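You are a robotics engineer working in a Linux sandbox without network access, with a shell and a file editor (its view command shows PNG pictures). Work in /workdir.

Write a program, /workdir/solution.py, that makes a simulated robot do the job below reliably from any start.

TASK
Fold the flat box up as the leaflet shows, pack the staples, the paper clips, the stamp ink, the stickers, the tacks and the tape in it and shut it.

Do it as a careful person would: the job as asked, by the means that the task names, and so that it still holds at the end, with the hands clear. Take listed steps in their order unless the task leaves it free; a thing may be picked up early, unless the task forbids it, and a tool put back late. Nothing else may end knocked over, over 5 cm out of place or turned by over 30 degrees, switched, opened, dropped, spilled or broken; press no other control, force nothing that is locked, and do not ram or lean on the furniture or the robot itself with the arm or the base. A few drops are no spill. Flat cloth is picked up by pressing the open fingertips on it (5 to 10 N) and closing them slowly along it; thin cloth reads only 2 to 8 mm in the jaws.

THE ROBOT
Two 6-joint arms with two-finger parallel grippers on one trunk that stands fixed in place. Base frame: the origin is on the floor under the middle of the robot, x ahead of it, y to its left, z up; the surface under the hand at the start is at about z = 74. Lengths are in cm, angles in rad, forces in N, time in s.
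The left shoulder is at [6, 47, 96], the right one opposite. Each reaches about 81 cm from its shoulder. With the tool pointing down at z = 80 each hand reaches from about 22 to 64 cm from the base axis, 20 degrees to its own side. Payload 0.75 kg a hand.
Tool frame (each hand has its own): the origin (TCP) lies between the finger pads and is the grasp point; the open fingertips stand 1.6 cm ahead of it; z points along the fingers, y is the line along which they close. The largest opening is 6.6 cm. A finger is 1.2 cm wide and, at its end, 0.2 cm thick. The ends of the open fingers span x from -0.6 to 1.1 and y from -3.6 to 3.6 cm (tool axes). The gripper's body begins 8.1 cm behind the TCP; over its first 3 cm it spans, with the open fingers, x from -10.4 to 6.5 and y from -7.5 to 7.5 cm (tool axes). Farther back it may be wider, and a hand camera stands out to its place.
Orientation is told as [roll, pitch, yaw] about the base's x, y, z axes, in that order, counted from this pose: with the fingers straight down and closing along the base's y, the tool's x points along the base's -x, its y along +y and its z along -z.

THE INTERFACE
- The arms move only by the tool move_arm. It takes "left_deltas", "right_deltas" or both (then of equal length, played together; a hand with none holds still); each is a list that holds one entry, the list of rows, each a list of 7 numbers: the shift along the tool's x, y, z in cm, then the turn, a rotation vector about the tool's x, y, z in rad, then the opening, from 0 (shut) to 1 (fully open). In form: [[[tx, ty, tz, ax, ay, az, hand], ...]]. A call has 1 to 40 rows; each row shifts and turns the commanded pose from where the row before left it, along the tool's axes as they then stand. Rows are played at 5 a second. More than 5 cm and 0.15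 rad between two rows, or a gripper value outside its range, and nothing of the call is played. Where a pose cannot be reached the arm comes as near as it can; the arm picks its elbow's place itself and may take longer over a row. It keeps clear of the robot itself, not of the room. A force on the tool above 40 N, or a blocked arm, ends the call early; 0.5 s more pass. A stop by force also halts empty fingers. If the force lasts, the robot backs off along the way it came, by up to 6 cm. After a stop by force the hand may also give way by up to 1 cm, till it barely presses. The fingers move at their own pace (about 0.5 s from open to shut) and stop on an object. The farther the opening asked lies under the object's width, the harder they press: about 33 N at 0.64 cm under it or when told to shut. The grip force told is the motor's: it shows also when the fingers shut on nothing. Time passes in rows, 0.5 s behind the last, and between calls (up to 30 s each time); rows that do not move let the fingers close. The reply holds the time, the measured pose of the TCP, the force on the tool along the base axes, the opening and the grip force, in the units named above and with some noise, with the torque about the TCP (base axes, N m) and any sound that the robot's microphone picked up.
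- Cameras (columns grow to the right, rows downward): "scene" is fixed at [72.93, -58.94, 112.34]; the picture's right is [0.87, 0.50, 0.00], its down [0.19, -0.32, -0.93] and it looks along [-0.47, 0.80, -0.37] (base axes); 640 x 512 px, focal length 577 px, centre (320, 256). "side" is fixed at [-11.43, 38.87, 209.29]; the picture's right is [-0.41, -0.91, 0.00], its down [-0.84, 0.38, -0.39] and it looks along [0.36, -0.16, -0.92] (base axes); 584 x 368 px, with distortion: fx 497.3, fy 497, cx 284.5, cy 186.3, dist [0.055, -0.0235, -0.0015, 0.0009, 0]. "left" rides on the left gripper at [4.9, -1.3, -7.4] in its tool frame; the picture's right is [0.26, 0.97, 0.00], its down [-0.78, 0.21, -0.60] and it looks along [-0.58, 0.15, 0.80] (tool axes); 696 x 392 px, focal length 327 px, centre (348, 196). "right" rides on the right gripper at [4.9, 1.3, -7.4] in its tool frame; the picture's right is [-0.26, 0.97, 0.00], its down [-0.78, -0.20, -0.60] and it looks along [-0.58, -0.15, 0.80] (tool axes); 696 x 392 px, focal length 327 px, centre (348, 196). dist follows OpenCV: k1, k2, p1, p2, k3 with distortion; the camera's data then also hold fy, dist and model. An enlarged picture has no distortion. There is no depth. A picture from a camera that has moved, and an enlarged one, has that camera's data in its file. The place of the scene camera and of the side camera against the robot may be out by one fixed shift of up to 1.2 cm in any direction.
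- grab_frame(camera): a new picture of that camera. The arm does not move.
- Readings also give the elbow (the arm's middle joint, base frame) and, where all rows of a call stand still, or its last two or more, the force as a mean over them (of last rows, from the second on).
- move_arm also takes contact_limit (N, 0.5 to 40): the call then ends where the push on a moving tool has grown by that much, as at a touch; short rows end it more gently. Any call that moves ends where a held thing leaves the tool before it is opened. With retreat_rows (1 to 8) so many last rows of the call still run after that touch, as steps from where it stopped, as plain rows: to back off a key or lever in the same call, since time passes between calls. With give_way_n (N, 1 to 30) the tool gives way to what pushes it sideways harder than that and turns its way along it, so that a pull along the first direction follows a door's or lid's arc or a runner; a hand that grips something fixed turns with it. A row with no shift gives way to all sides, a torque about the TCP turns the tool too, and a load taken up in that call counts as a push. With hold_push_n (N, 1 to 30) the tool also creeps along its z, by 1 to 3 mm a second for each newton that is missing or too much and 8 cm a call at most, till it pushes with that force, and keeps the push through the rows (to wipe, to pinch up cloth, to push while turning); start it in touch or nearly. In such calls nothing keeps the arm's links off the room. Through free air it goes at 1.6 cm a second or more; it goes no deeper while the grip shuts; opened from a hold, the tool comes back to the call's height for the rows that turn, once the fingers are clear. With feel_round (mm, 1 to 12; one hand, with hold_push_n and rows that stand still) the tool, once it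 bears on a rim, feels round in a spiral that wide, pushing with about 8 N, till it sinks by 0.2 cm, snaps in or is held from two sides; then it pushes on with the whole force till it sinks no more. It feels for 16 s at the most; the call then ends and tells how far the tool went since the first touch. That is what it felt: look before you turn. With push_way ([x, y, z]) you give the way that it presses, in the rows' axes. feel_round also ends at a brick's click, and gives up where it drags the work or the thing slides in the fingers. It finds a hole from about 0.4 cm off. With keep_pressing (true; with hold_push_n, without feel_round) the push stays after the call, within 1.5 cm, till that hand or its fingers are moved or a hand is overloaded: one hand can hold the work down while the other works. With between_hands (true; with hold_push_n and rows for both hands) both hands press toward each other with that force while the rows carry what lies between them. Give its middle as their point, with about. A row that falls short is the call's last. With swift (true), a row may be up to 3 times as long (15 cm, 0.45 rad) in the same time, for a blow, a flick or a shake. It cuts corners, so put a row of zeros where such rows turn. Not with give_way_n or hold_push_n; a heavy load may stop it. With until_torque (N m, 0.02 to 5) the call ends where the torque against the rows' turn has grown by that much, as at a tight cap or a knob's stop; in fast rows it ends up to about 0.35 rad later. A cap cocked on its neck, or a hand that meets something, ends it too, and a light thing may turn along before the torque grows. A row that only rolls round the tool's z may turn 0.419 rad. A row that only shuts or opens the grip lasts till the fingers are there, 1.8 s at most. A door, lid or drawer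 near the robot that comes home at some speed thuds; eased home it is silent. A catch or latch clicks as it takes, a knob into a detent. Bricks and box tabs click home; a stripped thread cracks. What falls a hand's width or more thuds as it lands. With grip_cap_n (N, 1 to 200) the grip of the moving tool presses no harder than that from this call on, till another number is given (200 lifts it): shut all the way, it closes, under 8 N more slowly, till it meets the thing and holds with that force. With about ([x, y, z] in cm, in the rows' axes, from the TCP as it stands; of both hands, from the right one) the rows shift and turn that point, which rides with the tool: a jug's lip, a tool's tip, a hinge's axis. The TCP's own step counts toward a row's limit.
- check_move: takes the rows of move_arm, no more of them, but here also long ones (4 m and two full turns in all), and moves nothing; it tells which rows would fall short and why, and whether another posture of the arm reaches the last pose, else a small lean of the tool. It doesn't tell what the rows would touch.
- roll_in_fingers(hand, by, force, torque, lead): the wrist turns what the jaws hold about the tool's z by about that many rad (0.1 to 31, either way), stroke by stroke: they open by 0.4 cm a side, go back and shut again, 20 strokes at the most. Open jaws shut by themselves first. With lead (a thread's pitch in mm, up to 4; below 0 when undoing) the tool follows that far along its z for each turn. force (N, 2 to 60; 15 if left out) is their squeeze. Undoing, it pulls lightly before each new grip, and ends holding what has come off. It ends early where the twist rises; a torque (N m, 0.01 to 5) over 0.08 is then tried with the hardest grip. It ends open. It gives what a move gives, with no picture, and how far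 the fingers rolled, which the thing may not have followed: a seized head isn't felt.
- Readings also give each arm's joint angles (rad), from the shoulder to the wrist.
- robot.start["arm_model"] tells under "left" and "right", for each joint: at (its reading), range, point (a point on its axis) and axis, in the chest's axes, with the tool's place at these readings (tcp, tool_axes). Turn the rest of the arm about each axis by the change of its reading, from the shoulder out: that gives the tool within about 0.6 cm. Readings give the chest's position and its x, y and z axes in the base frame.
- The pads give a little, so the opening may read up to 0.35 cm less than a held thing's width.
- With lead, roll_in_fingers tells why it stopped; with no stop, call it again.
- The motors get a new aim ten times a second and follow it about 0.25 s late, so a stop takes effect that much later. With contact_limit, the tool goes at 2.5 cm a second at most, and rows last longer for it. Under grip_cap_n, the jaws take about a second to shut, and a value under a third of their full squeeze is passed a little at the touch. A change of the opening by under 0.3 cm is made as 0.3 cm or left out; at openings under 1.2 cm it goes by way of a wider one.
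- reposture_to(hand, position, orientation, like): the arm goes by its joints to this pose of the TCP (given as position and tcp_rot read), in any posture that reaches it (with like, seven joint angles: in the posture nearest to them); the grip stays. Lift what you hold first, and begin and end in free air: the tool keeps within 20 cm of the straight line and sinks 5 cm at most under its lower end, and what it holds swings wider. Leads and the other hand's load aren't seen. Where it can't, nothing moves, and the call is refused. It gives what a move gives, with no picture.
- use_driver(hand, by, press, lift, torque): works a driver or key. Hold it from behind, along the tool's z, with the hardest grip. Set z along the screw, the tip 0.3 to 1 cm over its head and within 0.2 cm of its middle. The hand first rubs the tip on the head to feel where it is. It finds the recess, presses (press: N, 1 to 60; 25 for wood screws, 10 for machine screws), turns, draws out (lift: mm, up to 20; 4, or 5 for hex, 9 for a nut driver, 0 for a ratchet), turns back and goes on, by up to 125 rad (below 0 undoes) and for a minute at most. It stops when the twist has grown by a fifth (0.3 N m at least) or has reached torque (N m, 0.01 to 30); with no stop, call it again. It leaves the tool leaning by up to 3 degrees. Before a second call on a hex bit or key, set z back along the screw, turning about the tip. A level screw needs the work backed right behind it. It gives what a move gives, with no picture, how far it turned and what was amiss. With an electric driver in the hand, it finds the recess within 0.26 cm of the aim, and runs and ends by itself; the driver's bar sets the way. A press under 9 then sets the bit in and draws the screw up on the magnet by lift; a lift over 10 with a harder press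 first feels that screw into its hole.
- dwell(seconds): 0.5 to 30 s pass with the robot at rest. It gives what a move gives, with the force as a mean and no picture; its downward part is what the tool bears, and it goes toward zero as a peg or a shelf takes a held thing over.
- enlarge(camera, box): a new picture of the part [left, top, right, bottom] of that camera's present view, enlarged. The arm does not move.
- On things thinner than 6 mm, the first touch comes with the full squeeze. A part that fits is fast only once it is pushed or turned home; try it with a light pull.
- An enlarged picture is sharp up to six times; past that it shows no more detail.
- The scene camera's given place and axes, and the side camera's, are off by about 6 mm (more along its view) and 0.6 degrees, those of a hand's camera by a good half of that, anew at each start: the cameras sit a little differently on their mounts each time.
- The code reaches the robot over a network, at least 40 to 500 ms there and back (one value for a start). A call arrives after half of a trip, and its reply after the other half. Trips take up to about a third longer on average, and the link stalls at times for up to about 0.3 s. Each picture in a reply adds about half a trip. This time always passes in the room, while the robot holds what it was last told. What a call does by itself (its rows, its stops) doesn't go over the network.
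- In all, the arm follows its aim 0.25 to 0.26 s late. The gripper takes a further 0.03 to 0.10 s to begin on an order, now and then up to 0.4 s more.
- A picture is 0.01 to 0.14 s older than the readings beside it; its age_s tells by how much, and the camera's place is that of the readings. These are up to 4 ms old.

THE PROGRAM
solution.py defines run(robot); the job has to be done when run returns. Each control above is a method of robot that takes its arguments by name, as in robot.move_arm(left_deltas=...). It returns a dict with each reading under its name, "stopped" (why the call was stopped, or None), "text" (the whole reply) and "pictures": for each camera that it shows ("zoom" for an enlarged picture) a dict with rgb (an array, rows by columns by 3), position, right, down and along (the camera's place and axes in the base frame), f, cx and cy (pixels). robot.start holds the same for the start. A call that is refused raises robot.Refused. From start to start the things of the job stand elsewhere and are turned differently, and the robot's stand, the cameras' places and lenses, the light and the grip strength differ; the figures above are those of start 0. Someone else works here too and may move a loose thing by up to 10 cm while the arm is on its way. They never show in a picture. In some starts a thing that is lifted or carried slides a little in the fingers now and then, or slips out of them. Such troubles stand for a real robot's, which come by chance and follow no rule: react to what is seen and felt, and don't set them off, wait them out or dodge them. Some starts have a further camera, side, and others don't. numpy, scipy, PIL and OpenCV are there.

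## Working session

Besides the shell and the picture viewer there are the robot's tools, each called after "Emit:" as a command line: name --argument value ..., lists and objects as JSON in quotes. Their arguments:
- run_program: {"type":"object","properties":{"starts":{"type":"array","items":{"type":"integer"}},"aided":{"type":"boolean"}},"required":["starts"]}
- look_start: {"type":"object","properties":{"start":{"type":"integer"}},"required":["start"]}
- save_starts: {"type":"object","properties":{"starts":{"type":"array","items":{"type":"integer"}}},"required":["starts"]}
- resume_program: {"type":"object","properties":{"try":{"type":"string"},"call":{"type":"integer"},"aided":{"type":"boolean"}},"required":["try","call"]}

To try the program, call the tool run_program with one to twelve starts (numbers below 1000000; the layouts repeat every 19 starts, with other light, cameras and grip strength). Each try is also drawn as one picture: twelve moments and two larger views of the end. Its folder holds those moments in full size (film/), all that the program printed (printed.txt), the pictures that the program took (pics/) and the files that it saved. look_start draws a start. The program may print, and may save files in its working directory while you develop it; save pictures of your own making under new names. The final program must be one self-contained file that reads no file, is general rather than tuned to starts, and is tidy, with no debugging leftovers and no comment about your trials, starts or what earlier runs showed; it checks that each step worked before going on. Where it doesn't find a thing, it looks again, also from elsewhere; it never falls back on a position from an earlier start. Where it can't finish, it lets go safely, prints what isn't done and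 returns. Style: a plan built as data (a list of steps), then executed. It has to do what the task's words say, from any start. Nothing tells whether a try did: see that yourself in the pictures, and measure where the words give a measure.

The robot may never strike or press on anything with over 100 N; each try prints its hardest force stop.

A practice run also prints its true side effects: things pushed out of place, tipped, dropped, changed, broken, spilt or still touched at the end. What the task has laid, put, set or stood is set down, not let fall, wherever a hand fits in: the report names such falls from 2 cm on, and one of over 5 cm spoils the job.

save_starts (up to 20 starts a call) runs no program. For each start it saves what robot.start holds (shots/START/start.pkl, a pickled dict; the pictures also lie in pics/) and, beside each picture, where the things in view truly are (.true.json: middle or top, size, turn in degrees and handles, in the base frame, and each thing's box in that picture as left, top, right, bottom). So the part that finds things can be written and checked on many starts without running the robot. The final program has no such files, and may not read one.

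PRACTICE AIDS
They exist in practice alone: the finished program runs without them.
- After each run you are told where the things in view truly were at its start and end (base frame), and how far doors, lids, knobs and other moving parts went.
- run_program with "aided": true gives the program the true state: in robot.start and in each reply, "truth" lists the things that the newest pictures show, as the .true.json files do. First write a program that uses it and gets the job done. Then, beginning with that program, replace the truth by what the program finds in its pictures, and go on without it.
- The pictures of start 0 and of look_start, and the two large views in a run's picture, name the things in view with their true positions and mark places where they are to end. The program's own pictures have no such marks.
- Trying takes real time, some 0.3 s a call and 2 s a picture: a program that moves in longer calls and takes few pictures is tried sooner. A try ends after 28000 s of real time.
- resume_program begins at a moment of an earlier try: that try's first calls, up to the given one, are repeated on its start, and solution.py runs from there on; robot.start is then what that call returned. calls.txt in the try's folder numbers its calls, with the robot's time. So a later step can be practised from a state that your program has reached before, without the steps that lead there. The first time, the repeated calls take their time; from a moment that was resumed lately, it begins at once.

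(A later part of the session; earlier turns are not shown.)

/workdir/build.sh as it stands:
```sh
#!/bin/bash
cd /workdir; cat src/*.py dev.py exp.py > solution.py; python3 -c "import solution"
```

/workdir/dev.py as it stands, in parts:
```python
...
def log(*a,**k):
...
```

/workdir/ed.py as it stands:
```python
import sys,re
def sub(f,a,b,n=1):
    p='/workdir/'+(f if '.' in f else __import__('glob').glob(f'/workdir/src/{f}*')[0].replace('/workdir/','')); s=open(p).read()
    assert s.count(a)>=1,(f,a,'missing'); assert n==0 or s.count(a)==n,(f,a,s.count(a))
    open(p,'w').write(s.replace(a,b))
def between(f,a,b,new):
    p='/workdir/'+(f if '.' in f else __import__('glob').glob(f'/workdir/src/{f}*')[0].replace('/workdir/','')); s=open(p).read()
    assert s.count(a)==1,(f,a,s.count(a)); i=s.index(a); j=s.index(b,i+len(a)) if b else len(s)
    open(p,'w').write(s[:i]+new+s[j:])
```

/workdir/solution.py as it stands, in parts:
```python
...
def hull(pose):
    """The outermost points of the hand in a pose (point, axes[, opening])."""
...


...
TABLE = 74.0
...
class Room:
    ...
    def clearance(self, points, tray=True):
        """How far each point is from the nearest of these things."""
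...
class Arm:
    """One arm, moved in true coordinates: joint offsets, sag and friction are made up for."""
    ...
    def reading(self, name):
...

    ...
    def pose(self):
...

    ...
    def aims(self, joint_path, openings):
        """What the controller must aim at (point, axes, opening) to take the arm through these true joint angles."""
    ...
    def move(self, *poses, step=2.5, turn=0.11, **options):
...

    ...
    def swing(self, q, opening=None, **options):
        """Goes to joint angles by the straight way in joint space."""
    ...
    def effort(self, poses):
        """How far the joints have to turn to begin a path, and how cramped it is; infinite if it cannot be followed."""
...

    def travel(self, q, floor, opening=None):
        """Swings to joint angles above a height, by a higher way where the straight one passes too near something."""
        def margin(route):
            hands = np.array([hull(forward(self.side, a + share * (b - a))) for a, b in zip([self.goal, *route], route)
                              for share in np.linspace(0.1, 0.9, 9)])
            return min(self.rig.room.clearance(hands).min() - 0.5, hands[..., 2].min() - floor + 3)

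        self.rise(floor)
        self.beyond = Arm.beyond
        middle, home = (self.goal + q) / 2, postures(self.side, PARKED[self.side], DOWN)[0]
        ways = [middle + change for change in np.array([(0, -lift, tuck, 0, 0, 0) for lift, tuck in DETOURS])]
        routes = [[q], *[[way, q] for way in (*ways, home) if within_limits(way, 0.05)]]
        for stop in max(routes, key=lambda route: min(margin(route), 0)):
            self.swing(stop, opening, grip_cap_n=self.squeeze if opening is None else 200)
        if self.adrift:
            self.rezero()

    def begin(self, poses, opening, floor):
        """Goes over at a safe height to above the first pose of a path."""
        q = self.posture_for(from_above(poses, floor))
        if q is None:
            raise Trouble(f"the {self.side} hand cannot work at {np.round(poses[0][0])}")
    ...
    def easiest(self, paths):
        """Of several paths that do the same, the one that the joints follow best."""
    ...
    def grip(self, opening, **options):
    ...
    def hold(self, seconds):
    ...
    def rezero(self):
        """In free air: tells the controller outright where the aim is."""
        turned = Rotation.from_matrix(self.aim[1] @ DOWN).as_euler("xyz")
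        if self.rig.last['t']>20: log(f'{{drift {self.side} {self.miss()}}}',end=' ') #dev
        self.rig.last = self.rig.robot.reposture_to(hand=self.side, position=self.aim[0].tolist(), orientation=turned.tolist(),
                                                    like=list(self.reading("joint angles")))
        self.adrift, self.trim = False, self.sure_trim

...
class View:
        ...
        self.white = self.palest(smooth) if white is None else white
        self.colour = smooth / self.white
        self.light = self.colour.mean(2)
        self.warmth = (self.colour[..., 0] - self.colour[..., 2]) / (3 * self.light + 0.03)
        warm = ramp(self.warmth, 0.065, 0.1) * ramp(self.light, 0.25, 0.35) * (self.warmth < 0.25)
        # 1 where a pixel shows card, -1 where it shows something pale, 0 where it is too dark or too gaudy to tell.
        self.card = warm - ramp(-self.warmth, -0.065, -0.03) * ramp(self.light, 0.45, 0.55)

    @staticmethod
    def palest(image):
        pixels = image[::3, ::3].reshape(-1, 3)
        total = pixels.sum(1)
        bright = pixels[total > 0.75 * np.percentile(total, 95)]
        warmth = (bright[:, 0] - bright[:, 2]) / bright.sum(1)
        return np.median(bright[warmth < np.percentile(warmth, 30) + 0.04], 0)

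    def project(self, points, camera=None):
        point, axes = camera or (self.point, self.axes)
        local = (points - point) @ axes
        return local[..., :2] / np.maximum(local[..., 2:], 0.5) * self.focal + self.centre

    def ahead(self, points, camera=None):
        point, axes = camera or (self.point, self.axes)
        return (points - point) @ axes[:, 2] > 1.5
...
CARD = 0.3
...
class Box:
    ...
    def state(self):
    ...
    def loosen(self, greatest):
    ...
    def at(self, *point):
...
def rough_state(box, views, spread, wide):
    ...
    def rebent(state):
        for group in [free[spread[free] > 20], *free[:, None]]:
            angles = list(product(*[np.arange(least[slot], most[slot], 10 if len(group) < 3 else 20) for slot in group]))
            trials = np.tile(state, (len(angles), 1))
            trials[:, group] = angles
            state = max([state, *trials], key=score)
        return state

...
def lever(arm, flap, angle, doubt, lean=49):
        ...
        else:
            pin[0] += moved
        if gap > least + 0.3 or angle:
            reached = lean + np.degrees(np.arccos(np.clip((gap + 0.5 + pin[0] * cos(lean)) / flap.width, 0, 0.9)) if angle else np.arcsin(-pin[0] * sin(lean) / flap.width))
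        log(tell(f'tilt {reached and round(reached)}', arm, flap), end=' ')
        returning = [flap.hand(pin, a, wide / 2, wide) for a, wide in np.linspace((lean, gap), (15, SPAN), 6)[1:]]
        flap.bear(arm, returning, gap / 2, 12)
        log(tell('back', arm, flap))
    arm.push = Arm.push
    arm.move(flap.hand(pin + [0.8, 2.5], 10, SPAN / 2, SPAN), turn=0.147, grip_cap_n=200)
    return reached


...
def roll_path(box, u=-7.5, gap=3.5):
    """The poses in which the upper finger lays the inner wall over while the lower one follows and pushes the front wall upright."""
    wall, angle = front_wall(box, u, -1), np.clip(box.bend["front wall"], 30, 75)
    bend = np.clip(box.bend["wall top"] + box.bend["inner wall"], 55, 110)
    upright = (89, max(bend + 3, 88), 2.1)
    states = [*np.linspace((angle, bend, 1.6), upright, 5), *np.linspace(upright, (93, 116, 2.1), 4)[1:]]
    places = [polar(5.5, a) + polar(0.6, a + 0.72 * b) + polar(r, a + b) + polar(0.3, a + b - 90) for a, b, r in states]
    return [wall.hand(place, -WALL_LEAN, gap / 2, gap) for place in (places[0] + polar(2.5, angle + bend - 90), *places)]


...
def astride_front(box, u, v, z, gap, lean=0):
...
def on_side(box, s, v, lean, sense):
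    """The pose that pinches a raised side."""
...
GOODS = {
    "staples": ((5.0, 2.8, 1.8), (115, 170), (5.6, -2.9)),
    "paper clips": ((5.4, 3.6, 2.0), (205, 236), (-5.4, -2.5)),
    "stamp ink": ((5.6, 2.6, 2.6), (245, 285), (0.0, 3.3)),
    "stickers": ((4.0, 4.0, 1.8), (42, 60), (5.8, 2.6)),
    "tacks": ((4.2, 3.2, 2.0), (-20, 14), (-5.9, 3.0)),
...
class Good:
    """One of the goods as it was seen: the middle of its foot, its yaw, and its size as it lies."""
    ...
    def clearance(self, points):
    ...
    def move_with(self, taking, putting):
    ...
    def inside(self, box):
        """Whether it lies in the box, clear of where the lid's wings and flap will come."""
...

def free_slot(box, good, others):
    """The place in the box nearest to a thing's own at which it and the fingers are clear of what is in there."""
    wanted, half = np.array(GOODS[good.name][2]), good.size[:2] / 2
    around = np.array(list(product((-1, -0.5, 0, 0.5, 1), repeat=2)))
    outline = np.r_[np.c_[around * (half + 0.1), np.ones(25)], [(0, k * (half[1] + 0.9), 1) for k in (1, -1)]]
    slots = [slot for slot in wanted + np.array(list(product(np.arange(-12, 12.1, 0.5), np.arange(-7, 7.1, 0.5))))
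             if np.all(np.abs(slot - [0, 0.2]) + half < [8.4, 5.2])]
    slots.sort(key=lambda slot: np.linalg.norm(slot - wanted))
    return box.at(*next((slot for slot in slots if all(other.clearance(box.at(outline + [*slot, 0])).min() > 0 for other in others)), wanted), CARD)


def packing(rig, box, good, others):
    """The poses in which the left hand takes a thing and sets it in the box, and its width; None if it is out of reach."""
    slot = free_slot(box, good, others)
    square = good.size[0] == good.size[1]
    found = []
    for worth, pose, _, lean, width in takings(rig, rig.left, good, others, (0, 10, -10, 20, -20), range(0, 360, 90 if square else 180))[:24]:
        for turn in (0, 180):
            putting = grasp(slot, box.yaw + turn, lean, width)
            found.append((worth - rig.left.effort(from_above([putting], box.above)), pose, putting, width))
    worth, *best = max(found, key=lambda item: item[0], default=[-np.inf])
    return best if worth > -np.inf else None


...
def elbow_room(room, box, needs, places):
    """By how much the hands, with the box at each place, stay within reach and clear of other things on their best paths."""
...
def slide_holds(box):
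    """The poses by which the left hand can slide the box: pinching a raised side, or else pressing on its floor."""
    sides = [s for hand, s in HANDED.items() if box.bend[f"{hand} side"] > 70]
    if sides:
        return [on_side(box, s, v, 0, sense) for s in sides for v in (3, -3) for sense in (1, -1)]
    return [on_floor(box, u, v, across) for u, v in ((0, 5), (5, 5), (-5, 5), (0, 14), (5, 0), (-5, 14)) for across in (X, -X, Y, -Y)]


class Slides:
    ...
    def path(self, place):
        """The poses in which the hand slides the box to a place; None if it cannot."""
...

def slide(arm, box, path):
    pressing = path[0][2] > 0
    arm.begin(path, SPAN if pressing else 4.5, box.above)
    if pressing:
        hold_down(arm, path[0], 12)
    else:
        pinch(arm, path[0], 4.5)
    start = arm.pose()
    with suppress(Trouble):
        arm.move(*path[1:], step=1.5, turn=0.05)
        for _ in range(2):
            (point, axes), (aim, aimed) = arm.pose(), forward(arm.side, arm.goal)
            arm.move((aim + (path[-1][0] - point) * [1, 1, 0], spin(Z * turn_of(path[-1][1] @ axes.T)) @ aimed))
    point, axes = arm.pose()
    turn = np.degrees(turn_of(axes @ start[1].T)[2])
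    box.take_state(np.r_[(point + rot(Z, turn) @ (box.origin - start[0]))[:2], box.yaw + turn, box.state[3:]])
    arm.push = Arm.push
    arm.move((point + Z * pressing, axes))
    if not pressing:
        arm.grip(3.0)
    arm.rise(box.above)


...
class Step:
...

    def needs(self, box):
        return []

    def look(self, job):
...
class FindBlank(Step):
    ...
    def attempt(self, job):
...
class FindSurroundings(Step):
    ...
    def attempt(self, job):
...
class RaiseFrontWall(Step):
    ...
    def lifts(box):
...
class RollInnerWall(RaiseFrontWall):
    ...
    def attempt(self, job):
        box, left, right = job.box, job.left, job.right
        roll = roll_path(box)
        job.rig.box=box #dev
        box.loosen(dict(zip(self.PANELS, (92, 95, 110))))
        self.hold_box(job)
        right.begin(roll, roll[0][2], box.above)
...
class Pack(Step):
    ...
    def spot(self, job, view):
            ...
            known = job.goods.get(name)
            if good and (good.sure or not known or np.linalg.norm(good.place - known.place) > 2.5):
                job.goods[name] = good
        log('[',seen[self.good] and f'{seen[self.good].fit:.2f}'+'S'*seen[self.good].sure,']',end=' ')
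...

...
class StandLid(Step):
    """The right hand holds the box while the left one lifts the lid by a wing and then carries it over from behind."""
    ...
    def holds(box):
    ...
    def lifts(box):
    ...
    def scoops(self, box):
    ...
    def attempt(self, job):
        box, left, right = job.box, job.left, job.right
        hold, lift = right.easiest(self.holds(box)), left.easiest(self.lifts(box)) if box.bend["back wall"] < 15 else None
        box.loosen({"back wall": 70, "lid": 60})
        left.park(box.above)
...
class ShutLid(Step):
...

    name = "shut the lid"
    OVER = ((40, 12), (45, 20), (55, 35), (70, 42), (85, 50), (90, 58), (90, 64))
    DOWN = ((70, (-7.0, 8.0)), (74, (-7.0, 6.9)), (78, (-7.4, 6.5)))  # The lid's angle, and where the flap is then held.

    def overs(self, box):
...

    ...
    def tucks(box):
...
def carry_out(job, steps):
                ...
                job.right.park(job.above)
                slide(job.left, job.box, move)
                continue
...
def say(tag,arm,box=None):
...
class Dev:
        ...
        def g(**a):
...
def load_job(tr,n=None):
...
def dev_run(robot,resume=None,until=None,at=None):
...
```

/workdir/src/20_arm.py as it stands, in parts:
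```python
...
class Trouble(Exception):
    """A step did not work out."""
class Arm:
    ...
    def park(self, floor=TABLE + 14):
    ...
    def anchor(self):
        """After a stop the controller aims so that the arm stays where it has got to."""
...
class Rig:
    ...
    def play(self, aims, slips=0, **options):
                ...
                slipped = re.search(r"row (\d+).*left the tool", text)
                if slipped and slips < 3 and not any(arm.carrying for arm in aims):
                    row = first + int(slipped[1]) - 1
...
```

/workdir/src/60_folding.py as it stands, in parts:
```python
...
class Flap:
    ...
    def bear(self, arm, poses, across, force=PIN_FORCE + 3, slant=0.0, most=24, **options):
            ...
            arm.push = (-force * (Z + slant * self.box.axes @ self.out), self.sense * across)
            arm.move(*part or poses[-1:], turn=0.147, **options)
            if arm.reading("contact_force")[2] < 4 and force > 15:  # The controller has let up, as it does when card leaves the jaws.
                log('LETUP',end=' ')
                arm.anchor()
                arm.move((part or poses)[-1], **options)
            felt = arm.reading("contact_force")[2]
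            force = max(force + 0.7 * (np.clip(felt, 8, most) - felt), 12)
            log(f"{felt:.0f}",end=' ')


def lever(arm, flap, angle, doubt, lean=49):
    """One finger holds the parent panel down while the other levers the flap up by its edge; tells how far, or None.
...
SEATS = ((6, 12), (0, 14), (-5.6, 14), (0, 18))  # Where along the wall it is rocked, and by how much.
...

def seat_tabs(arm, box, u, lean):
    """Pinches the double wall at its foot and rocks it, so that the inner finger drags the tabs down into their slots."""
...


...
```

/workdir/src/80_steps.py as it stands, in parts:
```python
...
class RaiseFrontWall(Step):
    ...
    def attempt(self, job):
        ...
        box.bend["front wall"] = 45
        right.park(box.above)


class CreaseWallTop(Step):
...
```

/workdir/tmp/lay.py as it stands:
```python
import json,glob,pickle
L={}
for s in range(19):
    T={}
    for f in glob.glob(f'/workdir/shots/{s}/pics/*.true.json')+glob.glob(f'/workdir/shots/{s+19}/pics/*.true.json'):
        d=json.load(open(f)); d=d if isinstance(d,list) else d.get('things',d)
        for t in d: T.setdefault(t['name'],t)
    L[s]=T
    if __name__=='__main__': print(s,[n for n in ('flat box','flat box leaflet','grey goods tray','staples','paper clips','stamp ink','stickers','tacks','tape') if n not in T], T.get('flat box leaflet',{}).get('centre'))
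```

View /workdir/tmp/b.png

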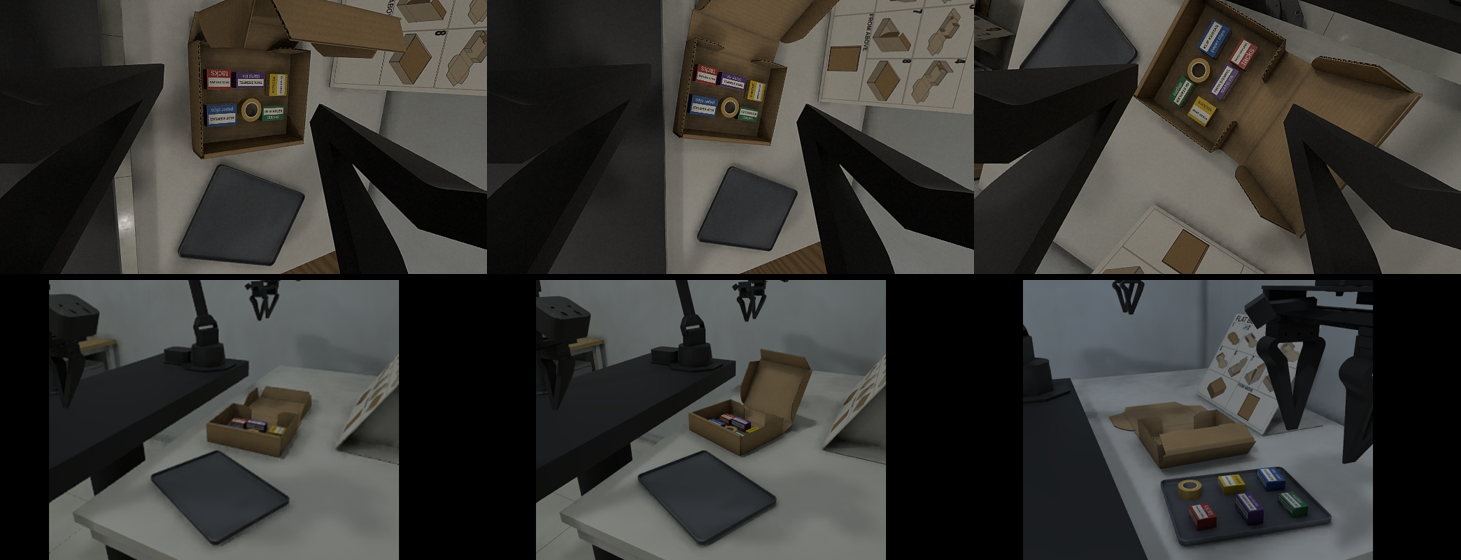

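```bash
cd /workdir && cat > e_.py <<'EOF'
from ed import *
sub('20','''            self.swing(stop, opening, grip_cap_n=self.squeeze if opening is None else 200)
''','''            try:
                self.swing(stop, opening, grip_cap_n=self.squeeze if opening is None else 200)
            except Trouble:
                if self.rig.last["stopped"]:
                    raise
                self.aim = self.aims([stop], [self.opening])[0][:2]  # The controller has lost its way where the wrist is straight.
                self.rezero()
''')
sub('20','''like=list(self.reading("joint angles")))''','''like=np.insert(self.goal - self.offset, 2, 0).tolist())''')
sub('20','''tells the controller outright where the aim is."""''','''tells the controller outright where the aim is, and in which posture."""''')
sub('60','''box.bend["inner wall"], 55, 110)
    upright = (89, max(bend + 3, 88), 2.1)
''','''box.bend["inner wall"], 55, 80)
    upright = (89, 88, 2.1)
''')
sub('45','''            angles = list(product(*[np.arange(least[slot], most[slot], 10 if len(group) < 3 else 20) for slot in group]))
''','''            angles = list(product(*[np.arange(least[slot], most[slot], 10) if len(group) < 3 else np.arange(most[slot] - 5, least[slot], -20)
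                                    for slot in group]))
''')
between('70','def free_slot','def packing','''def free_slot(box, good, others):
    """The place in the box nearest to a thing's own at which it and the fingers are clear of what is in there, and of what is to come."""
    wanted, half = np.array(GOODS[good.name][2]), good.size[:2] / 2
    around = np.array(list(product((-1, -0.5, 0, 0.5, 1), repeat=2)))
    outline = np.r_[np.c_[around * (half + 0.1), np.ones(25)], [(0, k * (half[1] + 0.9), 1) for k in (1, -1)]]
    slots = wanted + np.array(list(product(np.arange(-12, 12.1, 0.25), np.arange(-7, 7.1, 0.25))))
    slots = slots[np.all(np.abs(slots - [0, 0.2]) + half < [8.7, 5.4], 1)]
    points, cost = box.at(outline + np.c_[slots, 0 * slots[:, 0]][:, None]), np.linalg.norm(slots - wanted, axis=1)
    packed = {other.name: other for other in others if other.sure and other.inside(box)}
    for name in GOODS.keys() - {good.name}:
        other = packed.get(name) or Good(name, box.at(*GOODS[name][2], CARD), box.yaw, GOODS[name][0])
        cost += np.clip(-other.clearance(points).min(1), 0, None) * (30 if name in packed else 3)
    return box.at(*slots[cost.argmin()], CARD)


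''')
sub('80','''            if good and (good.sure or not known or np.linalg.norm(good.place - known.place) > 2.5):
''','''            if good and (good.sure or not known or name == self.good and np.linalg.norm(good.place - known.place) > 2.5):
''')
sub('75','''    if sides:
        return''','''    if box.bend["back wall"] > 8:  # The long side of the hand's body points away from the raised lid.
        return [on_side(box, s, -4.5, 0, 1) for s in sides] + [astride_front(box, u, -8.35, 3.7, 0) for u in (-4, 4)]
    if sides:
        return''')
between('75','def slide(arm, box, path):','    pressing =','''def slide(arm, box, path, goods):
    """Slides the box along a path, and with it the goods that are in it."""
    packed, before = [good for good in goods if good.inside(box)], (box.origin.copy(), box.axes)
''')
sub('75','''    arm.push = Arm.push
    arm.move((point + Z * pressing''','''    for good in packed:
        good.move_with(before, (box.origin, box.axes))
    arm.push = Arm.push
    arm.move((point + Z * pressing''')
sub('90','slide(job.left, job.box, move)','slide(job.left, job.box, move, job.goods.values())')
sub('80','''left.easiest(self.lifts(box)) if box.bend["back wall"] < 15 else None''','''left.easiest(self.lifts(box)) if self.flat(box) else None''')
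sub('80','''    def needs(self, box):
        return [("right", self.holds(box)), ("left", [path[::2] for path in self.lifts(box)]), ("left", [path[::2] for path in self.scoops(box)])]
''','''    @staticmethod
    def flat(box):
        return box.bend["back wall"] + box.bend["lid"] < 18

    def needs(self, box):
        ways = [self.scoops(box), self.lifts(box)] if self.flat(box) else [self.scoops(box)]
        return [("right", self.holds(box)), *[("left", [path[::2] for path in paths]) for paths in ways]]
''')
sub('80','''    name = "shut the lid"
''','''    name, tries = "shut the lid", 6
''')
sub('80','''    def needs(self, box):
        return [("left", [path[::2] for path in self.overs(box)]), ("right", self.tucks(box))]
''','''    def fallen(self, box):
        return self.touched and box.bend["back wall"] < 33

    def needs(self, box):
        return StandLid().needs(box) if self.fallen(box) else [("left", [path[::2] for path in self.overs(box)]), ("right", self.tucks(box))]
''')
sub('80','''        box, left, right = job.box, job.left, job.right
        tucks, overs''','''        box, left, right = job.box, job.left, job.right
        if self.fallen(box):
            StandLid().attempt(job)
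            return
        tucks, overs''')
sub('80','''        box.loosen({"back wall": 70, "lid": 60})''','''        box.loosen({"back wall": 70, "lid": max(60, box.bend["lid"] + 20)})''')
EOF
python3 e_.py && cat > exp.py <<'EOF'
_park=Arm.park
def vpark(self,floor=TABLE+14):
    _park(self,floor)
    left=self.rig.left; box=getattr(self.rig,'box',None)
    if self.side=='right' and left.opening==0 and left.reading('opening')>1.3 and left.pose()[0][2]<79:
        say(f'parked g={left.reading("grip_force")}',left,box)
        left.move(astride_front(box,7.5,-8.35,1.2,0)); left.hold(1); say('relieved',left,box)
        if left.reading('opening')>1.3:
            left.grip(left.reading('opening')+0.5); left.grip(0); left.hold(1); say('dither',left,box)
        if left.reading('opening')>1.3:
            left.move(astride_front(box,7.5,-8.35,1.2,0,-10)); left.hold(1); say('rock-',left,box)
        if left.reading('opening')>1.3:
            left.move(astride_front(box,7.5,-8.35,1.2,0,10)); left.hold(1); say('rock+',left,box)
def run(robot):
    Arm.park=vpark
    dev_run(robot,resume=('128_start103',391),until=lambda s:isinstance(s,ClickTabs))
EOF
./build.sh && cat > tmp/t1.py <<'EOF'
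import sys; sys.path.insert(0,'/workdir')
from solution import *
job=load_job('128_start95',969)[0]; box=job.box
box.bend.update({'back wall':48,'lid':48})
for h in slide_holds(box):
    H=(hull(h)-box.origin)@box.axes; print(H[:,1].min().round(1),H[:,1].max().round(1),elbow_room(job.room,box,[('left',[[h]])],box.state[None,:3]),job.left.effort([h]))
job=load_job('128_start101',817)[0]; box=job.box
for n in ('tacks','tape'):
    t=time.time(); print(n,(free_slot(box,job.goods[n],[g for g in job.goods.values() if g.name!=n])-box.origin)@box.axes,time.time()-t)
EOF
python3 tmp/t1.py
```

```text
-15.3 1.1 [3.3] 0.8502487491201282
-15.3 1.1 [1.56] 1.2770942311639937
-15.8 -0.8 [3.1] 1.0274037287769722
-15.8 -0.9 [2.59] 1.2008237961672832
tacks [-6.15  3.    0.3 ] 0.014869451522827148
tape [ 0.2 -2.2  0.3] 0.010884761810302734
```

Emit:
resume_program --try "128_start103" --call 391 --aided true

```text
start 103: the program ran to its end; ended at 821 s after 119 calls; force stops 1, the hardest at 40 N; side effects: none; picture: runs/129_start103/film.png
truly, at the start (base frame, cm): flat box middle [33.1, 28.9, 74.1], turned -6.0 degrees; staples middle [46.1, -12.0, 75.3], turned 85.0 degrees; flat box inside top [33.1, 29.0, 74.3], turned -6.0 degrees; paper clips middle [47.4, -3.3, 75.4], turned 78.0 degrees; stamp ink middle [38.4, -10.9, 75.7], turned 84.0 degrees; stickers middle [39.7, -2.2, 75.3], turned 80.0 degrees; tacks middle [30.7, -9.8, 75.4], turned 87.0 degrees; tape middle [32.0, -1.1, 75.3], turned 79.0 degrees; flat box front wall middle [31.9, 17.6, 74.1], turned to -0.0 degrees (shut 90.0, open 0.0); flat box right front ear middle [44.6, 16.3, 74.1], turned to -0.0 degrees (shut 90.0, open 0.0); flat box right side middle [45.8, 27.5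, 74.1], turned to 0.0 degrees (shut 90.0, open 0.0); flat box wall top middle [31.5, 14.6, 74.1], turned to -0.0 degrees (shut 90.0, open 0.0); flat box inner wall middle [31.2, 11.7, 74.1], turned to -0.0 degrees (shut 90.0, open 0.0); grey goods tray middle [39.0, -6.6, 74.6], turned 82.0 degrees; flat box back wall middle [34.3, 40.1, 74.1], turned to -0.0 degrees (shut 90.0, open 0.0); flat box right back ear middle [47.1, 38.7, 74.1], turned to 0.0 degrees (shut 90.0, open 0.0)
truly, at the end (base frame, cm): flat box middle [39.3, 22.2, 74.2], turned -2.0 degrees; staples middle [46.1, -12.0, 75.3], turned 85.0 degrees; flat box inside top [39.3, 22.4, 74.3], turned -2.0 degrees; paper clips middle [47.4, -3.3, 75.4], turned 78.0 degrees; stamp ink middle [38.4, -10.9, 75.7], turned 84.0 degrees; stickers middle [39.7, -2.2, 75.3], turned 80.0 degrees; tacks middle [30.7, -9.8, 75.4], turned 87.0 degrees; tape middle [32.0, -1.1, 75.3], turned 79.0 degrees; flat box left side middle [29.1, 22.6, 76.8], turned to 88.9 degrees (shut 90.0, open 0.0); flat box left front ear middle [31.7, 14.2, 76.9], turned to 89.6 degrees (shut 90.0, open 0.0); flat box wall top middle [38.9, 13.9, 79.5], turned to 80.7 degrees (shut 90.0, open 0.0); flat box left back ear middle [32.4, 30.9, 76.9], turned to 88.6 degrees (shut 90.0, open 0.0); flat box inner wall middle [39.0, 14.2, 77.0], turned to 98.4 degrees (shut 90.0, open 0.0); flat box front wall middle [38.9, 13.5, 76.8], turned to 89.5 degrees (shut 90.0, open 0.0); flat box right front ear middle [46.1, 13.6, 76.8], turned to 89.6 degrees (shut 90.0, open 0.0); flat box back wall middle [39.7, 33.5, 74.2], turned to -0.2 degrees (shut 90.0, open 0.0)
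truly, parts that move: flat box front wall turns from 90 (shut) to 0 (open) degrees: -0 at the start, -0.2 to 90.7 on the way, 89.5 at the end; flat box right front ear turns from 90 (shut) to 0 (open) degrees: -0 at the start, -78.9 to 158.9 on the way, 89.6 at the end; flat box right side turns from 90 (shut) to 0 (open) degrees: 0 at the start, 0 to 161.7 on the way, 90.1 at the end; flat box wall top turns from 90 (shut) to 0 (open) degrees: -0 at the start, -0.2 to 102.2 on the way, 80.7 at the end; flat box inner wall turns from 90 (shut) to 0 (open) degrees: -0 at the start, -0 to 109.9 on the way, 98.4 at the end; flat box back wall turns from 90 (shut) to 0 (open) degrees: -0 at the start, -1.2 to 0.5 on the way, -0.2 at the end; flat box right back ear turns from 90 (shut) to 0 (open) degrees: 0 at the start, -78.9 to 156 on the way, 89.1 at the end; flat box left side turns from 90 (shut) to 0 (open) degrees: -0 at the start, -0 to 146.7 on the way, 88.9 at the end
Trying to roll the inner wall over the ears: the left or right hand was stopped on its way.
```

```bash
cd /workdir && cat runs/129*/log.txt | cut -c1-400
```

```text
 @391 .
#393 roll inner wall/0 32.8,27.2,0 err=0.2,-0.3,0.1 FW=35(35) WT=51(57) IW=17(8) 
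  slide [32.8  27.22  0.14] -> [39.8  24.22 -3.86] margin -3.8 -> 1.4
.
#404 roll inner wall/0 39.9,24.1,-4 err=0.2,-0.3,0.1 FW=35(35) WT=50(57) IW=18(8) <<#421 stopped in row 4 (right hand): the held thing left the tool>> {left read-aim [-0.64  0.67 -2.5 ] F [-0.5, 0.3, 0.4]} {right read-aim [ 1.71 -0.4   0.63] F [-0.4, 0.9, 1.1]} <<#422 stopped in row 2 (right hand): the held thing left the tool>> {left read-aim [-0.66  0.65 -1.82] F [0.8, 0.3, 0.2]} {right read-aim
   over -6.7,3.5 F=-4,10 o=3.5 db=-0.1,1.1,0 LFE=92 WT=99 FW=90 IW=30 LS=90 LBE=89 RBE=90 <<#424 stopped in row 1 (right hand): the held thing left the tool>> {left read-aim [-0.42  0.81 -0.53] F [-0.6, 1.1, 0.7]} {right read-aim [ 1.65 -0.32  0.34] F [0.6, 0.1, 1.6]} <<#425 stopped in row 4 (right hand): the held thing left the tool>> {left read-aim [-0.56  1.12 -0.92] F [1.8, -0.4, 0.3]} {right 
  !! TROUBLE the left or right hand was stopped on its way
{drift right [ 0.45 -0.01  0.11]} {drift left [-0.22 -0.28 -0.17]} ..
#440 roll inner wall/1 40.1,25.0,-5 err=0.3,-0.2,0.1 FW=52(52) WT=57(57) IW=18(16) 
  slide [40.11 25.03 -4.87] -> [40.11 21.03 -0.87] margin 0.9 -> 2.6
..
#453 roll inner wall/1 40.1,21.0,-1 err=0.3,-0.3,0.2 FW=50(52) WT=68(57) IW=8(16) <<#470 stopped in row 3 (right hand): the held thing left the tool>> {left read-aim [-0.75  0.75 -2.  ] F [-1.8, 1.1, 0.1]} {right read-aim [ 1.11 -0.58 -0.23] F [0.4, 0.9, 2.1]} 
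   over -6.5,3.7 F=-5,8 o=3.5 db=-0.5,1.3,0 RS=90 {drift left [-0.02  0.08 -0.32]} 
   beside -7.3,4.7 F=-2,-2 o=3.3 db=0.2,0.7,0 RFE=91 
   pinched -8.4,0.8 F=-3,2 o=2.0 db=-0.3,-0.4,0 IW=86 WT=81 {drift right [0.03 0.05 0.1 ]} 
   low -8.5,0.7 F=-4,1 o=0.8 db=-0.5,0.2,0 IW=110 WT=70 
   lean -8.3,1.6 F=-0,7 o=1.0 db=-0.2,0.4,3 IW=103 WT=78 
   low -8.4,0.7 F=2,1 o=0.8   <<#504 heard: click, click>> 
   lean -8.7,1.6 F=-1,8 o=1.3 db=-0.3,0.1,3 IW=99 WT=81 .
#510 roll inner wall/2 39.5,22.6,-1 err=0.3,-0.4,0.6 FW=89(90) WT=91(81) IW=97(98)  @510 
```

```bash
cd /workdir && grep -h LETUP runs/128_*/log.txt | sed 's/{[^}]*}//g; s/<<[^>]*left the tool>>/SLIP/g' | cut -c1-330; echo; for s in 102 121 132; do echo "--- $s"; sed -n '/right side\/0/,/ear\/0/p' runs/128_start$s/log.txt | sed 's/{[^}]*}//g; s/<<[^>]*left the tool>>/SLIP/g' | cut -c1-300; done
```

```text
#483 left lid wing/0 38.6,21.5,-1 LW=0(0) | dz -0.0 o=5.8 F=13 a=0 h=0.0 | shut o=5.2 F=12 a=0 h=-0.1 LETUP 11 14 22 | tilt None o=3.2 F=20 a=0 h=-0.3 STOP 8 | back o=6.5 F=8 a=0 h=-0.3 STOP
#643 lid flap/0 34.8,18.0,6 FLAP=0 | dz -0.0 o=5.7 F=17 a=0 h=0.1 | shut o=5.2 F=15 a=0 h=-0.0 LETUP 16 22 20 | tilt None o=3.1 F=20 a=0 h=-0.7 STOP 13 | back o=6.5 F=13 a=1 h=-0.8 STOP

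--- 102
#111 right side/0 27.0,5.2,12 RS=0(0) 
  slide [27.04  5.2  12.15] -> [29.79  7.2   6.15] margin -0.6 -> 2.1
.[0.84 0.13].
#125 right side/0 31.1,7.0,13 RS=0(0) | dz 0.2 o=6.5 F=13 a=0 h=-0.2 | shut o=5.9 F=12 a=0 h=-0.1 17 18 25 | tilt 54 o=5.0 F=27 a=50 h=-0.9 17 | back o=6.5 F=17 a=22 h=-1.3
..
#145 right side/1 29.1,6.6,12 err=0.3,0.2,0.2 RS=24(22) | dz 0.1 o=6.6 F=16 a=23 h=-0.4 | shut o=6.0 F=14 a=23 h=-0.2 15 14 23 | tilt 99 o=3.6 F=21 a=98 h=-0.3 19 | back o=6.5 F=19 a=54 h=-0.3
..
#165 right side/2 28.3,6.5,11 RS=50(54) 
  slide [28.34  6.51 11.25] -> [30.84  8.51  9.25] margin 0.7 -> 3.1
..
#177 right side/2 30.7,7.5,12 RS=50(53) | dz 0.2 o=6.6 F=12 a=53 h=0.2 14 SLIP   SLIP   SLIP   SLIP 
  !! TROUBLE the left or right hand was stopped on its way
 [0.61 1.51][0.88 0.73][0.78 0.20][0.97 0.12]
#202 right side/3 25.3,6.5,10 RS=77(80) 
  slide [25.31  6.54 10.36] -> [31.81  9.54  9.36] margin -2.4 -> 4.0
.
#213 right side/3 32.1,9.5,9 RS=78(80) | dz 0.1 o=6.5 F=14 a=79 h=0.2 23 19 | over 159 o=2.8 F=19 a=146 h=-0.0 | held o=2.8 F=17 a=149 h=-0.0 14 | back o=5.8 F=14 a=96 h=-0.0
.
#227 right side/4 31.6,9.6,9 RS=86(88)  @227 ..
#231 left side/0 31.7,9.4,9 LS=0(0) 
  slide [31.67  9.44  9.09] -> [ 38.67  45.44 -35.91] margin -5.3 -> 3.6
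.
#242 left side/0 38.5,45.7,-36 LS=0(0) | dz -0.0 o=6.6 F=28 a=0 h=-0.1 | shut o=5.8 F=20 a=0 h=-0.1 29 30 22 | tilt 53 o=5.0 F=22 a=52 h=-0.5 12 | back o=6.5 F=12 a=25 h=-0.5
...[0.98 0.72][0.98 0.65][0.98 0.68]
  !! TROUBLE the box is not seen clearly
..
#274 left side/2 38.2,45.9,-37 err=-0.4,0.3,-0.8 LS=24(25) | dz 0.0 o=6.6 F=18 a=24 h=-0.2 | shut o=6.3 F=24 a=24 h=-0.0 22 24 21 | tilt 103 o=3.6 F=15 a=103 h=-0.0 9 | back o=6.5 F=9 a=57 h=-0.0
..
#293 left side/3 38.2,46.0,-37 err=-0.2,0.4,-0.1 LS=53(57) | dz 0.0 o=6.6 F=19 a=57 h=0.0 26 28 26 | over 154 o=1.6 F=26 a=152 h=0.1 | held o=1.4 F=25 a=155 h=0.1 13 | back o=5.2 F=13 a=90 h=0.1
..
#310 left side/4 38.5,45.8,-36 err=-0.1,0.4,-0.2 LS=87(90)  @310 .
#312 left front ear/0 38.5,45.8,-36 err=-0.1,0.4,-0.1 LFE=-34(-35) 
--- 121
#112 right side/0 27.0,5.1,12 RS=0(0) 
  slide [26.95  5.08 11.92] -> [29.95  8.08  6.92] margin -0.7 -> 2.3
.
#122 right side/0 31.2,8.1,12 RS=0(0) | dz 0.2 o=6.6 F=12 a=0 h=-0.1 | shut o=5.3 F=9 a=0 h=-0.0 16 20 28 23 | tilt 49 o=5.0 F=22 a=50 h=-0.1 13 | back o=6.5 F=13 a=24 h=-0.7
..
#143 right side/1 28.3,7.7,10 RS=25(24) 
  slide [28.28  7.73 10.29] -> [30.28  8.73  8.29] margin 0.6 -> 2.5
[0.84 0.86]..[0.94 0.75][0.95 0.66][0.97 0.65]
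  !! TROUBLE the box is not seen clearly
..
#168 right side/2 31.3,8.9,12 err=0.3,-0.0,-0.2 RS=23(24) 
  slide [31.3   8.92 11.85] -> [30.3   8.92  8.85] margin 1.7 -> 2.4
...[0.97 0.21]
#184 right side/2 30.4,8.9,12 RS=28(24) | dz 0.2 o=6.5 F=17 a=24 h=-0.7 | shut o=5.8 F=15 a=24 h=-0.2 14 15 20 | tilt 86 o=4.3 F=21 a=76 h=-0.8 17 | back o=6.5 F=17 a=41 h=-0.8
..
#202 right side/3 29.3,8.5,11 RS=40(41) 
  slide [29.31  8.5  10.61] -> [30.56  8.5   8.61] margin 1.6 -> 2.9
...
#216 right side/3 30.2,8.1,11 RS=38(41) | dz 0.1 o=6.5 F=19 a=41 h=0.2 22 22 25 | over 154 o=1.4 F=25 a=147 h=0.3 | held o=1.1 F=24 a=157 h=0.3 10 | back o=5.2 F=10 a=91 h=0.3
..
#232 right side/4 30.0,8.0,10 RS=89(91)  @232 
#232 left side/0 30.0,8.0,10 LS=0 
  slide [30.01  8.03  9.69] -> [ 38.76  45.03 -34.31] margin -5.2 -> 3.4
.
#243 left side/0 39.2,45.1,-34 err=0.4,0.1,-0.3 LS=0(0) | dz 0.1 o=6.6 F=17 a=0 h=0.3 | shut o=5.9 F=17 a=0 h=0.1 35 29 28 27 | tilt 54 o=5.5 F=28 a=58 h=0.2 17 | back o=6.5 F=17 a=30 h=0.2
...[0.97 0.17]
#265 left side/1 38.8,44.9,-34 LS=28(30) | dz 0.1 o=6.6 F=18 a=29 h=-0.0 | shut o=6.0 F=15 a=30 h=0.2 30 24 17 | tilt 99 o=3.6 F=17 a=101 h=0.2 10 | back o=6.6 F=10 a=55 h=0.2
...
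#287 left side/2 39.0,45.0,-34 LS=52(55) | dz 0.1 o=6.6 F=8 a=55 h=0.4 27 SLIP   SLIP   SLIP   SLIP 
  !! TROUBLE the left or right hand was stopped on its way
 [0.08 4.02][0.14 2.62][0.07 2.05][0.03 2.77]<<#313 heard: thud>> [0.08 1.13][0.92 0.18]
#316 left side/3 38.2,31.9,-15 LS=62(67) | dz 0.1 o=6.6 F=9 a=82 h=0.9 27 SLIP   20 23 | over 154 o=1.7 F=23 a=159 h=1.2 STOP | held o=1.7 F=22 a=159 h=1.2 STOP 10 | back o=5.5 F=10 a=93 h=0.7 STOP
 ..
#338 left side/4 38.5,31.8,-14 err=0.3,-0.2,-0.5 LS=87(93)  @338 ..
#342 left front ear/0 38.5,31.9,-14 err=0.3,-0.2,-0.5 LFE=-36(-39) 
--- 132
#118 right side/0 48.2,19.0,-5 err=0.7,0.0,0.1 RS=0(0) 
  slide [48.22 19.01 -4.68] -> [42.97 40.01 -4.68] margin -inf -> 3.7
..
#130 right side/0 45.1,35.3,-6 err=0.6,0.0,0.4 RS=0(0) | dz -0.1 o=6.6 F=20 a=0 h=-0.6 | shut o=6.3 F=21 a=0 h=-0.6 18 20 31 18 | tilt 58 o=4.9 F=17 a=50 h=-1.8 13 | back o=6.5 F=13 a=22 h=-1.8
..
#150 right side/1 43.8,35.5,-7 err=0.6,0.0,0.0 RS=21(22) | dz -0.0 o=6.5 F=22 a=21 h=-1.0 | shut o=6.2 F=22 a=22 h=-0.6 13 13 16 | tilt 90 o=4.5 F=17 a=83 h=-1.4 13 | back o=6.5 F=13 a=43 h=-1.5
..
#169 right side/2 42.2,35.8,-8 err=0.7,0.0,0.3 RS=41(43) | dz 0.0 o=6.5 F=24 a=43 h=-0.7 12 23 22 | over 154 o=1.4 F=22 a=146 h=-0.9 | held o=1.3 F=20 a=150 h=-1.0 19 | back o=5.2 F=19 a=87 h=-1.0
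..
#188 right side/3 41.5,35.9,-8 err=0.6,-0.0,0.3 RS=84(87)  @188 
#188 left side/0 41.5,35.9,-8 err=0.6,-0.0,0.3 LS=0 | dz -0.0 o=6.5 F=33 a=0 h=0.6 | shut o=5.7 F=27 a=0 h=0.7 28 21 24 <<#197 stopped (left hand): the force on the tool passed its limit at 40 N >> | tilt 53 o=4.9 F=6 a=52 h=0.2 -1 | back o=6.6 F=-1 a=23 h=0.3
..
#204 left side/1 41.7,35.9,-9 err=0.7,0.0,0.4 LS=21(23) | dz -0.1 o=6.6 F=27 a=22 h=0.6 | shut o=6.1 F=22 a=22 h=0.8 31 38 30 30 | tilt 99 o=3.9 F=29 a=100 h=0.8 22 | back o=6.5 F=22 a=55 h=0.8
..
#225 left side/2 41.9,35.9,-8 err=0.6,0.1,0.4 LS=53(55) | dz 0.0 o=6.6 F=25 a=55 h=0.8 <<#234 stopped in row 5 (left hand): the force on the tool passed its limit at 42 N >> 
  !! TROUBLE the left hand was stopped on its way
 ..
#243 left side/3 44.8,35.7,-6 err=0.6,-0.1,0.2 LS=52(55) | dz -0.1 o=6.5 F=31 a=46 h=-0.9 30 26 26 | over 154 o=1.2 F=26 a=134 h=-0.7 | held o=1.2 F=26 a=135 h=-0.8 12 | back o=5.3 F=12 a=79 h=-1.2
..
#262 left side/4 47.4,35.1,-6 err=0.8,-0.1,0.3 LS=75(79) | dz -0.0 o=6.6 F=25 a=79 h=0.8 31 23 | over 159 o=2.7 F=23 a=146 h=1.0 | held o=2.6 F=15 a=154 h=1.0 9 | back o=5.7 F=9 a=90 h=0.6
..
#280 left side/5 48.0,35.1,-6 err=0.7,-0.0,0.2 LS=86(90)  @280 .
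#282 left front ear/0 47.9,35.1,-6 err=0.7,-0.0,0.3 LFE=-19(-21) 
```

```bash
cd /workdir && for d in runs/128_*; do echo "$(basename $d): $(grep -o '^#[0-9]* [a-z ]*[a-z'"'"']*/[0-9]' $d/log.txt | sed 's/^#[0-9]* //' | awk -F/ '{if($1!=p&&p!="")printf "%s=%s ",substr(p,1,1) substr(p,length(p)-3),n; p=$1;n=$2} END{printf "%s=%s",p,n}' | tr -d ' ' | sed 's/=\([0-9]\)/=\1 /g')"; done; grep -h "over 5\|ready\|home\|off 2" runs/128_*/log.txt | sed 's/{[^}]*}//g' | cut -c1-140 | grep "ready\|home"
```

```text
128_start100: fbox=1 fand=1 fhigh=1 ffar=1 rside=4 lside=4 lear=1 lear=1 rear=1 rear=1 iwall=1 fwall=1 cpof=1 rwall=2 cll's=0 lwing=3 rwing=3 lflap=3 pples=2 plips=2 pink=2 pkers=2 packs=2 ptape=2 lwing=0 rwing=0 swall=1 shutlid=1 
128_start101: fbox=1 fand=1 fhigh=1 ffar=1 rside=4 lside=3 lear=1 lear=1 rear=1 rear=1 iwall=1 fwall=1 cpof=1 rwall=1 cll's=0 lwing=3 rwing=4 lflap=2 pples=2 plips=1 pink=3 pkers=2 packs=2 ptape=2 lwing=0 rwing=0 swall=1 shutlid=1 
128_start102: fbox=1 fand=1 fhigh=1 ffar=1 rside=4 lside=4 lear=1 lear=1 rear=1 rear=1 iwall=1 fwall=1 cpof=1 rwall=2 cll's=0 lwing=3 rwing=4 lflap=3 pples=2 plips=2 pink=2 pkers=2 packs=2 ptape=2 lwing=0 rwing=0 swall=1 shutlid=1 
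128_start103: fbox=1 fand=1 fhigh=1 ffar=1 rside=4 lside=3 lear=1 lear=1 rear=1 rear=1 iwall=1 fwall=1 cpof=1 rollinnerwall=4 
128_start104: fbox=1 fand=1 fhigh=1 ffar=1 rside=3 lside=3 lear=1 lear=1 rear=1 rear=1 iwall=1 fwall=1 cpof=1 rwall=3 cll's=0 lwing=3 rwing=3 lflap=2 pples=1 plips=2 pink=1 pkers=2 packs=1 ptape=2 lwing=0 rwing=0 swall=1 shutlid=1 
128_start105: fbox=1 fand=1 fhigh=1 ffar=1 rside=4 lside=3 lear=1 lear=1 rear=1 rear=1 iwall=1 fwall=1 cpof=1 rwall=2 cll's=0 lwing=4 rwing=4 lflap=3 pples=2 plips=1 pink=2 pkers=1 packs=2 ptape=2 lwing=0 rwing=0 swall=1 shutlid=4 
128_start107: fbox=1 fand=1 fhigh=1 ffar=1 rside=3 lside=3 lear=1 lear=1 rear=1 rear=1 iwall=1 fwall=1 cpof=1 rwall=1 cll's=0 lwing=3 rwing=3 lflap=2 pples=2 plips=2 pink=2 pkers=2 packs=2 ptape=2 lwing=0 rwing=0 swall=1 shutlid=1 
128_start109: fbox=1 fand=1 fhigh=1 ffar=1 rside=3 lside=3 lear=1 lear=1 rear=1 rear=1 iwall=1 fwall=1 cpof=1 rwall=1 cll's=0 lwing=3 rwing=3 lflap=3 pples=2 plips=2 pink=2 pkers=1 packs=1 ptape=1 lwing=0 rwing=0 swall=1 shutlid=1 
128_start113: fbox=1 fand=1 fhigh=1 ffar=1 rside=3 lside=3 lear=1 lear=1 rear=1 rear=1 iwall=1 fwall=1 cpof=1 rwall=1 cll's=0 lwing=3 rwing=3 lflap=2 pples=2 plips=3 pink=2 pkers=2 packs=2 ptape=2 lwing=0 rwing=0 swall=1 shutlid=1 
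128_start121: fbox=1 fand=1 fhigh=1 ffar=1 rside=4 lside=4 lear=1 lear=2 rear=1 rear=1 iwall=1 fwall=1 cpof=1 rwall=1 cll's=0 lwing=3 rwing=4 lflap=3 pples=2 plips=2 pink=2 pkers=2 packs=2 ptape=2 lwing=0 rwing=0 swall=1 shutlid=1 
128_start132: fbox=1 fand=1 fhigh=1 ffar=1 rside=3 lside=5 lear=1 lear=1 rear=1 rear=1 iwall=1 fwall=1 cpof=1 rwall=1 cll's=0 lwing=3 rwing=3 lflap=3 pples=2 plips=3 pink=2 pkers=3 packs=3 ptape=2 lwing=0 rwing=0 swall=1 shutlid=1 
128_start95: fbox=1 fand=1 fhigh=1 ffar=1 rside=3 lside=4 lear=1 lear=1 rear=1 rear=1 iwall=1 fwall=1 cpof=1 rwall=1 cll's=0 lwing=3 rwing=3 lflap=2 pples=1 plips=2 pink=2 pkers=2 packs=2 ptape=2 lwing=0 rwing=0 swall=1 shutlid=4 
   ready -9.2,12.1 F=3,-1 o=0.0 db=-0.3,0.4,0  
   home 5.7,3.5 F=1,8 o=6.6 db=-0.5,-0.1,0 LID=93 FLAP=87 
   ready -9.3,12.3 F=3,-1 o=0.0   
   home 5.8,3.5 F=-2,9 o=6.6  LID=95 FLAP=85 
   ready -9.2,12.2 F=1,-0 o=0.0  LID=66 
   home 5.8,3.6 F=-3,12 o=6.6  LID=95 FLAP=85 
   ready -9.5,11.3 F=-0,-1 o=0.0   
   home 5.7,3.6 F=1,17 o=6.6 db=-0.2,-0.5,0 LID=95 FLAP=85 
   ready -9.3,11.9 F=2,-0 o=0.0   
   home 5.9,3.5 F=2,12 o=6.6  LID=93 FLAP=87 
   ready -9.3,11.9 F=-2,0 o=0.0 db=-0.4,-0.0,0  
   home 5.7,3.5 F=2,9 o=6.6 db=-0.6,-0.5,0 LID=94 FLAP=86 
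   ready -9.3,12.0 F=-2,0 o=0.0   
   home 5.9,3.4 F=0,10 o=6.6  LID=94 FLAP=85 
   ready -9.3,11.9 F=2,-1 o=0.0 db=-0.6,0.1,0 LID=66 
   home 5.7,3.5 F=1,8 o=6.6 db=-0.6,-0.4,0 LID=95 FLAP=85 
   ready -9.3,11.9 F=-1,1 o=0.0   
   home 5.9,3.5 F=2,14 o=6.6  LID=94 FLAP=85 
   ready -9.3,12.0 F=-1,1 o=0.0 db=-0.7,0.1,0  
   home 5.9,3.5 F=-2,9 o=6.6 db=-0.6,-0.3,0 LID=94 FLAP=86 
   ready -9.4,11.8 F=2,-2 o=0.0   <<#997 stopped in row 4 (right hand): the force on the tool passed its limit at 46 N >> 
```

```bash
cd /workdir && cat > e_.py <<'EOF'
from ed import *
between('60','''            arm.move(*part or poses[-1:], turn=0.147, **options)''','''            force = max(''','''            try:
                arm.move(*part or poses[-1:], turn=0.147, **options)
                if arm.reading("contact_force")[2] < 4 and force > 15:  # The controller has let up, as it does when card leaves the jaws.
                    log('LETUP',end=' ') #dev
                    arm.anchor()
                    arm.move((part or poses)[-1], **options)
                felt = arm.reading("contact_force")[2]
            except Trouble:  # The stroke goes on more gently: drawn out half way, the hand would take the box along.
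                log('GOON',end=' ') #dev
                felt = 32
''')
sub('20','slips < 3 and','slips < 6 and')
sub('60','''def seat_tabs(''','''def work_shut(arm, box, u=7.5):
    """Rocks and regrips the pinched double wall while its tabs stick on the floor."""
    for lean in (0, -10, 10):
        if arm.reading("opening") > 1.6:
            arm.move(astride_front(box, u, -8.35, 1.2, 0, lean), turn=0.05)
            arm.hold(1)
            say(f'rock {lean}',arm,box) #dev
        if arm.reading("opening") > 1.6:
            arm.grip(arm.reading("opening") + 0.4)
            arm.grip(0)
            arm.hold(2)
            say('regrip',arm,box) #dev


def seat_tabs(''')
sub('80','''        left.grip(0)
        box.origin +=''','''        left.grip(0)
        box.origin +=''')
sub('80','''        right.park(box.above)
        for u, lean in SEATS:''','''        right.park(box.above)
        work_shut(left, box)
        for u, lean in SEATS:''')
EOF
python3 e_.py && cat > exp.py <<'EOF'
_say=say; _grip=Arm.grip; INJ={}
def say(tag,arm,box=None):
    _say(tag,arm,box)
    if tag=='beside' and INJ.pop('roll',0): INJ['weak']=1; log('INJECT weak',end=' ')
    if tag=='ready' and INJ.pop('lid',0): log('INJECT stop',end=' '); raise Trouble('injected')
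def vgrip(self,opening,**k):
    if opening==0 and INJ.pop('weak',0): k['grip_cap_n']=10
    _grip(self,opening,**k)
def run(robot):
    h=int(abs(robot.start['right_contact_force'][0]*1000+robot.start['left_contact_force'][1]*370+robot.start['right_position'][0]*100+robot.start['left_position'][1]*100))%3
    INJ.update(roll=h==0,lid=h==1); log('inject',INJ); Arm.grip=vgrip
    dev_run(robot)
EOF
./build.sh && timeout 500 python3 tmp/sim.py 0 8 2>&1 | tail -8 | cut -c1-200
```

```text
   raise the left side: [31. 29. -6.] -> [ 39.  62. -38.] m-5.2 -> 4.0 
   turn in the left front ear: [ 40.  61. -38.] -> [39. 63. -4.] m-0.5 -> 2.7 
   turn in the right front ear: [39. 63. -4.] -> [38. 63. -5.] m0.7 -> 4.2 
   raise the front wall: [38. 63. -5.] -> [33. 25. -0.] m-inf -> 1.7 
   roll the inner wall over the ears: [33. 25. -0.] -> [36. 24. 10.] m-3.7 -> 1.7 
   raise the left lid wing: [36. 25. 10.] -> [ 34.  46. -16.] m-5.0 -> 3.4 stapl:r[29 10] stapl:l[38 39] paper:r[29 10] paper:l[28 43] stamp:r[29 10] stamp:l[34 47] stick:l[40 45] tacks:l[29 48] tape:
   stand the back wall up with the lid: [ 34.  44. -16.] -> [38. 17.  9.] m-inf -> 3.1
   worst {}
```

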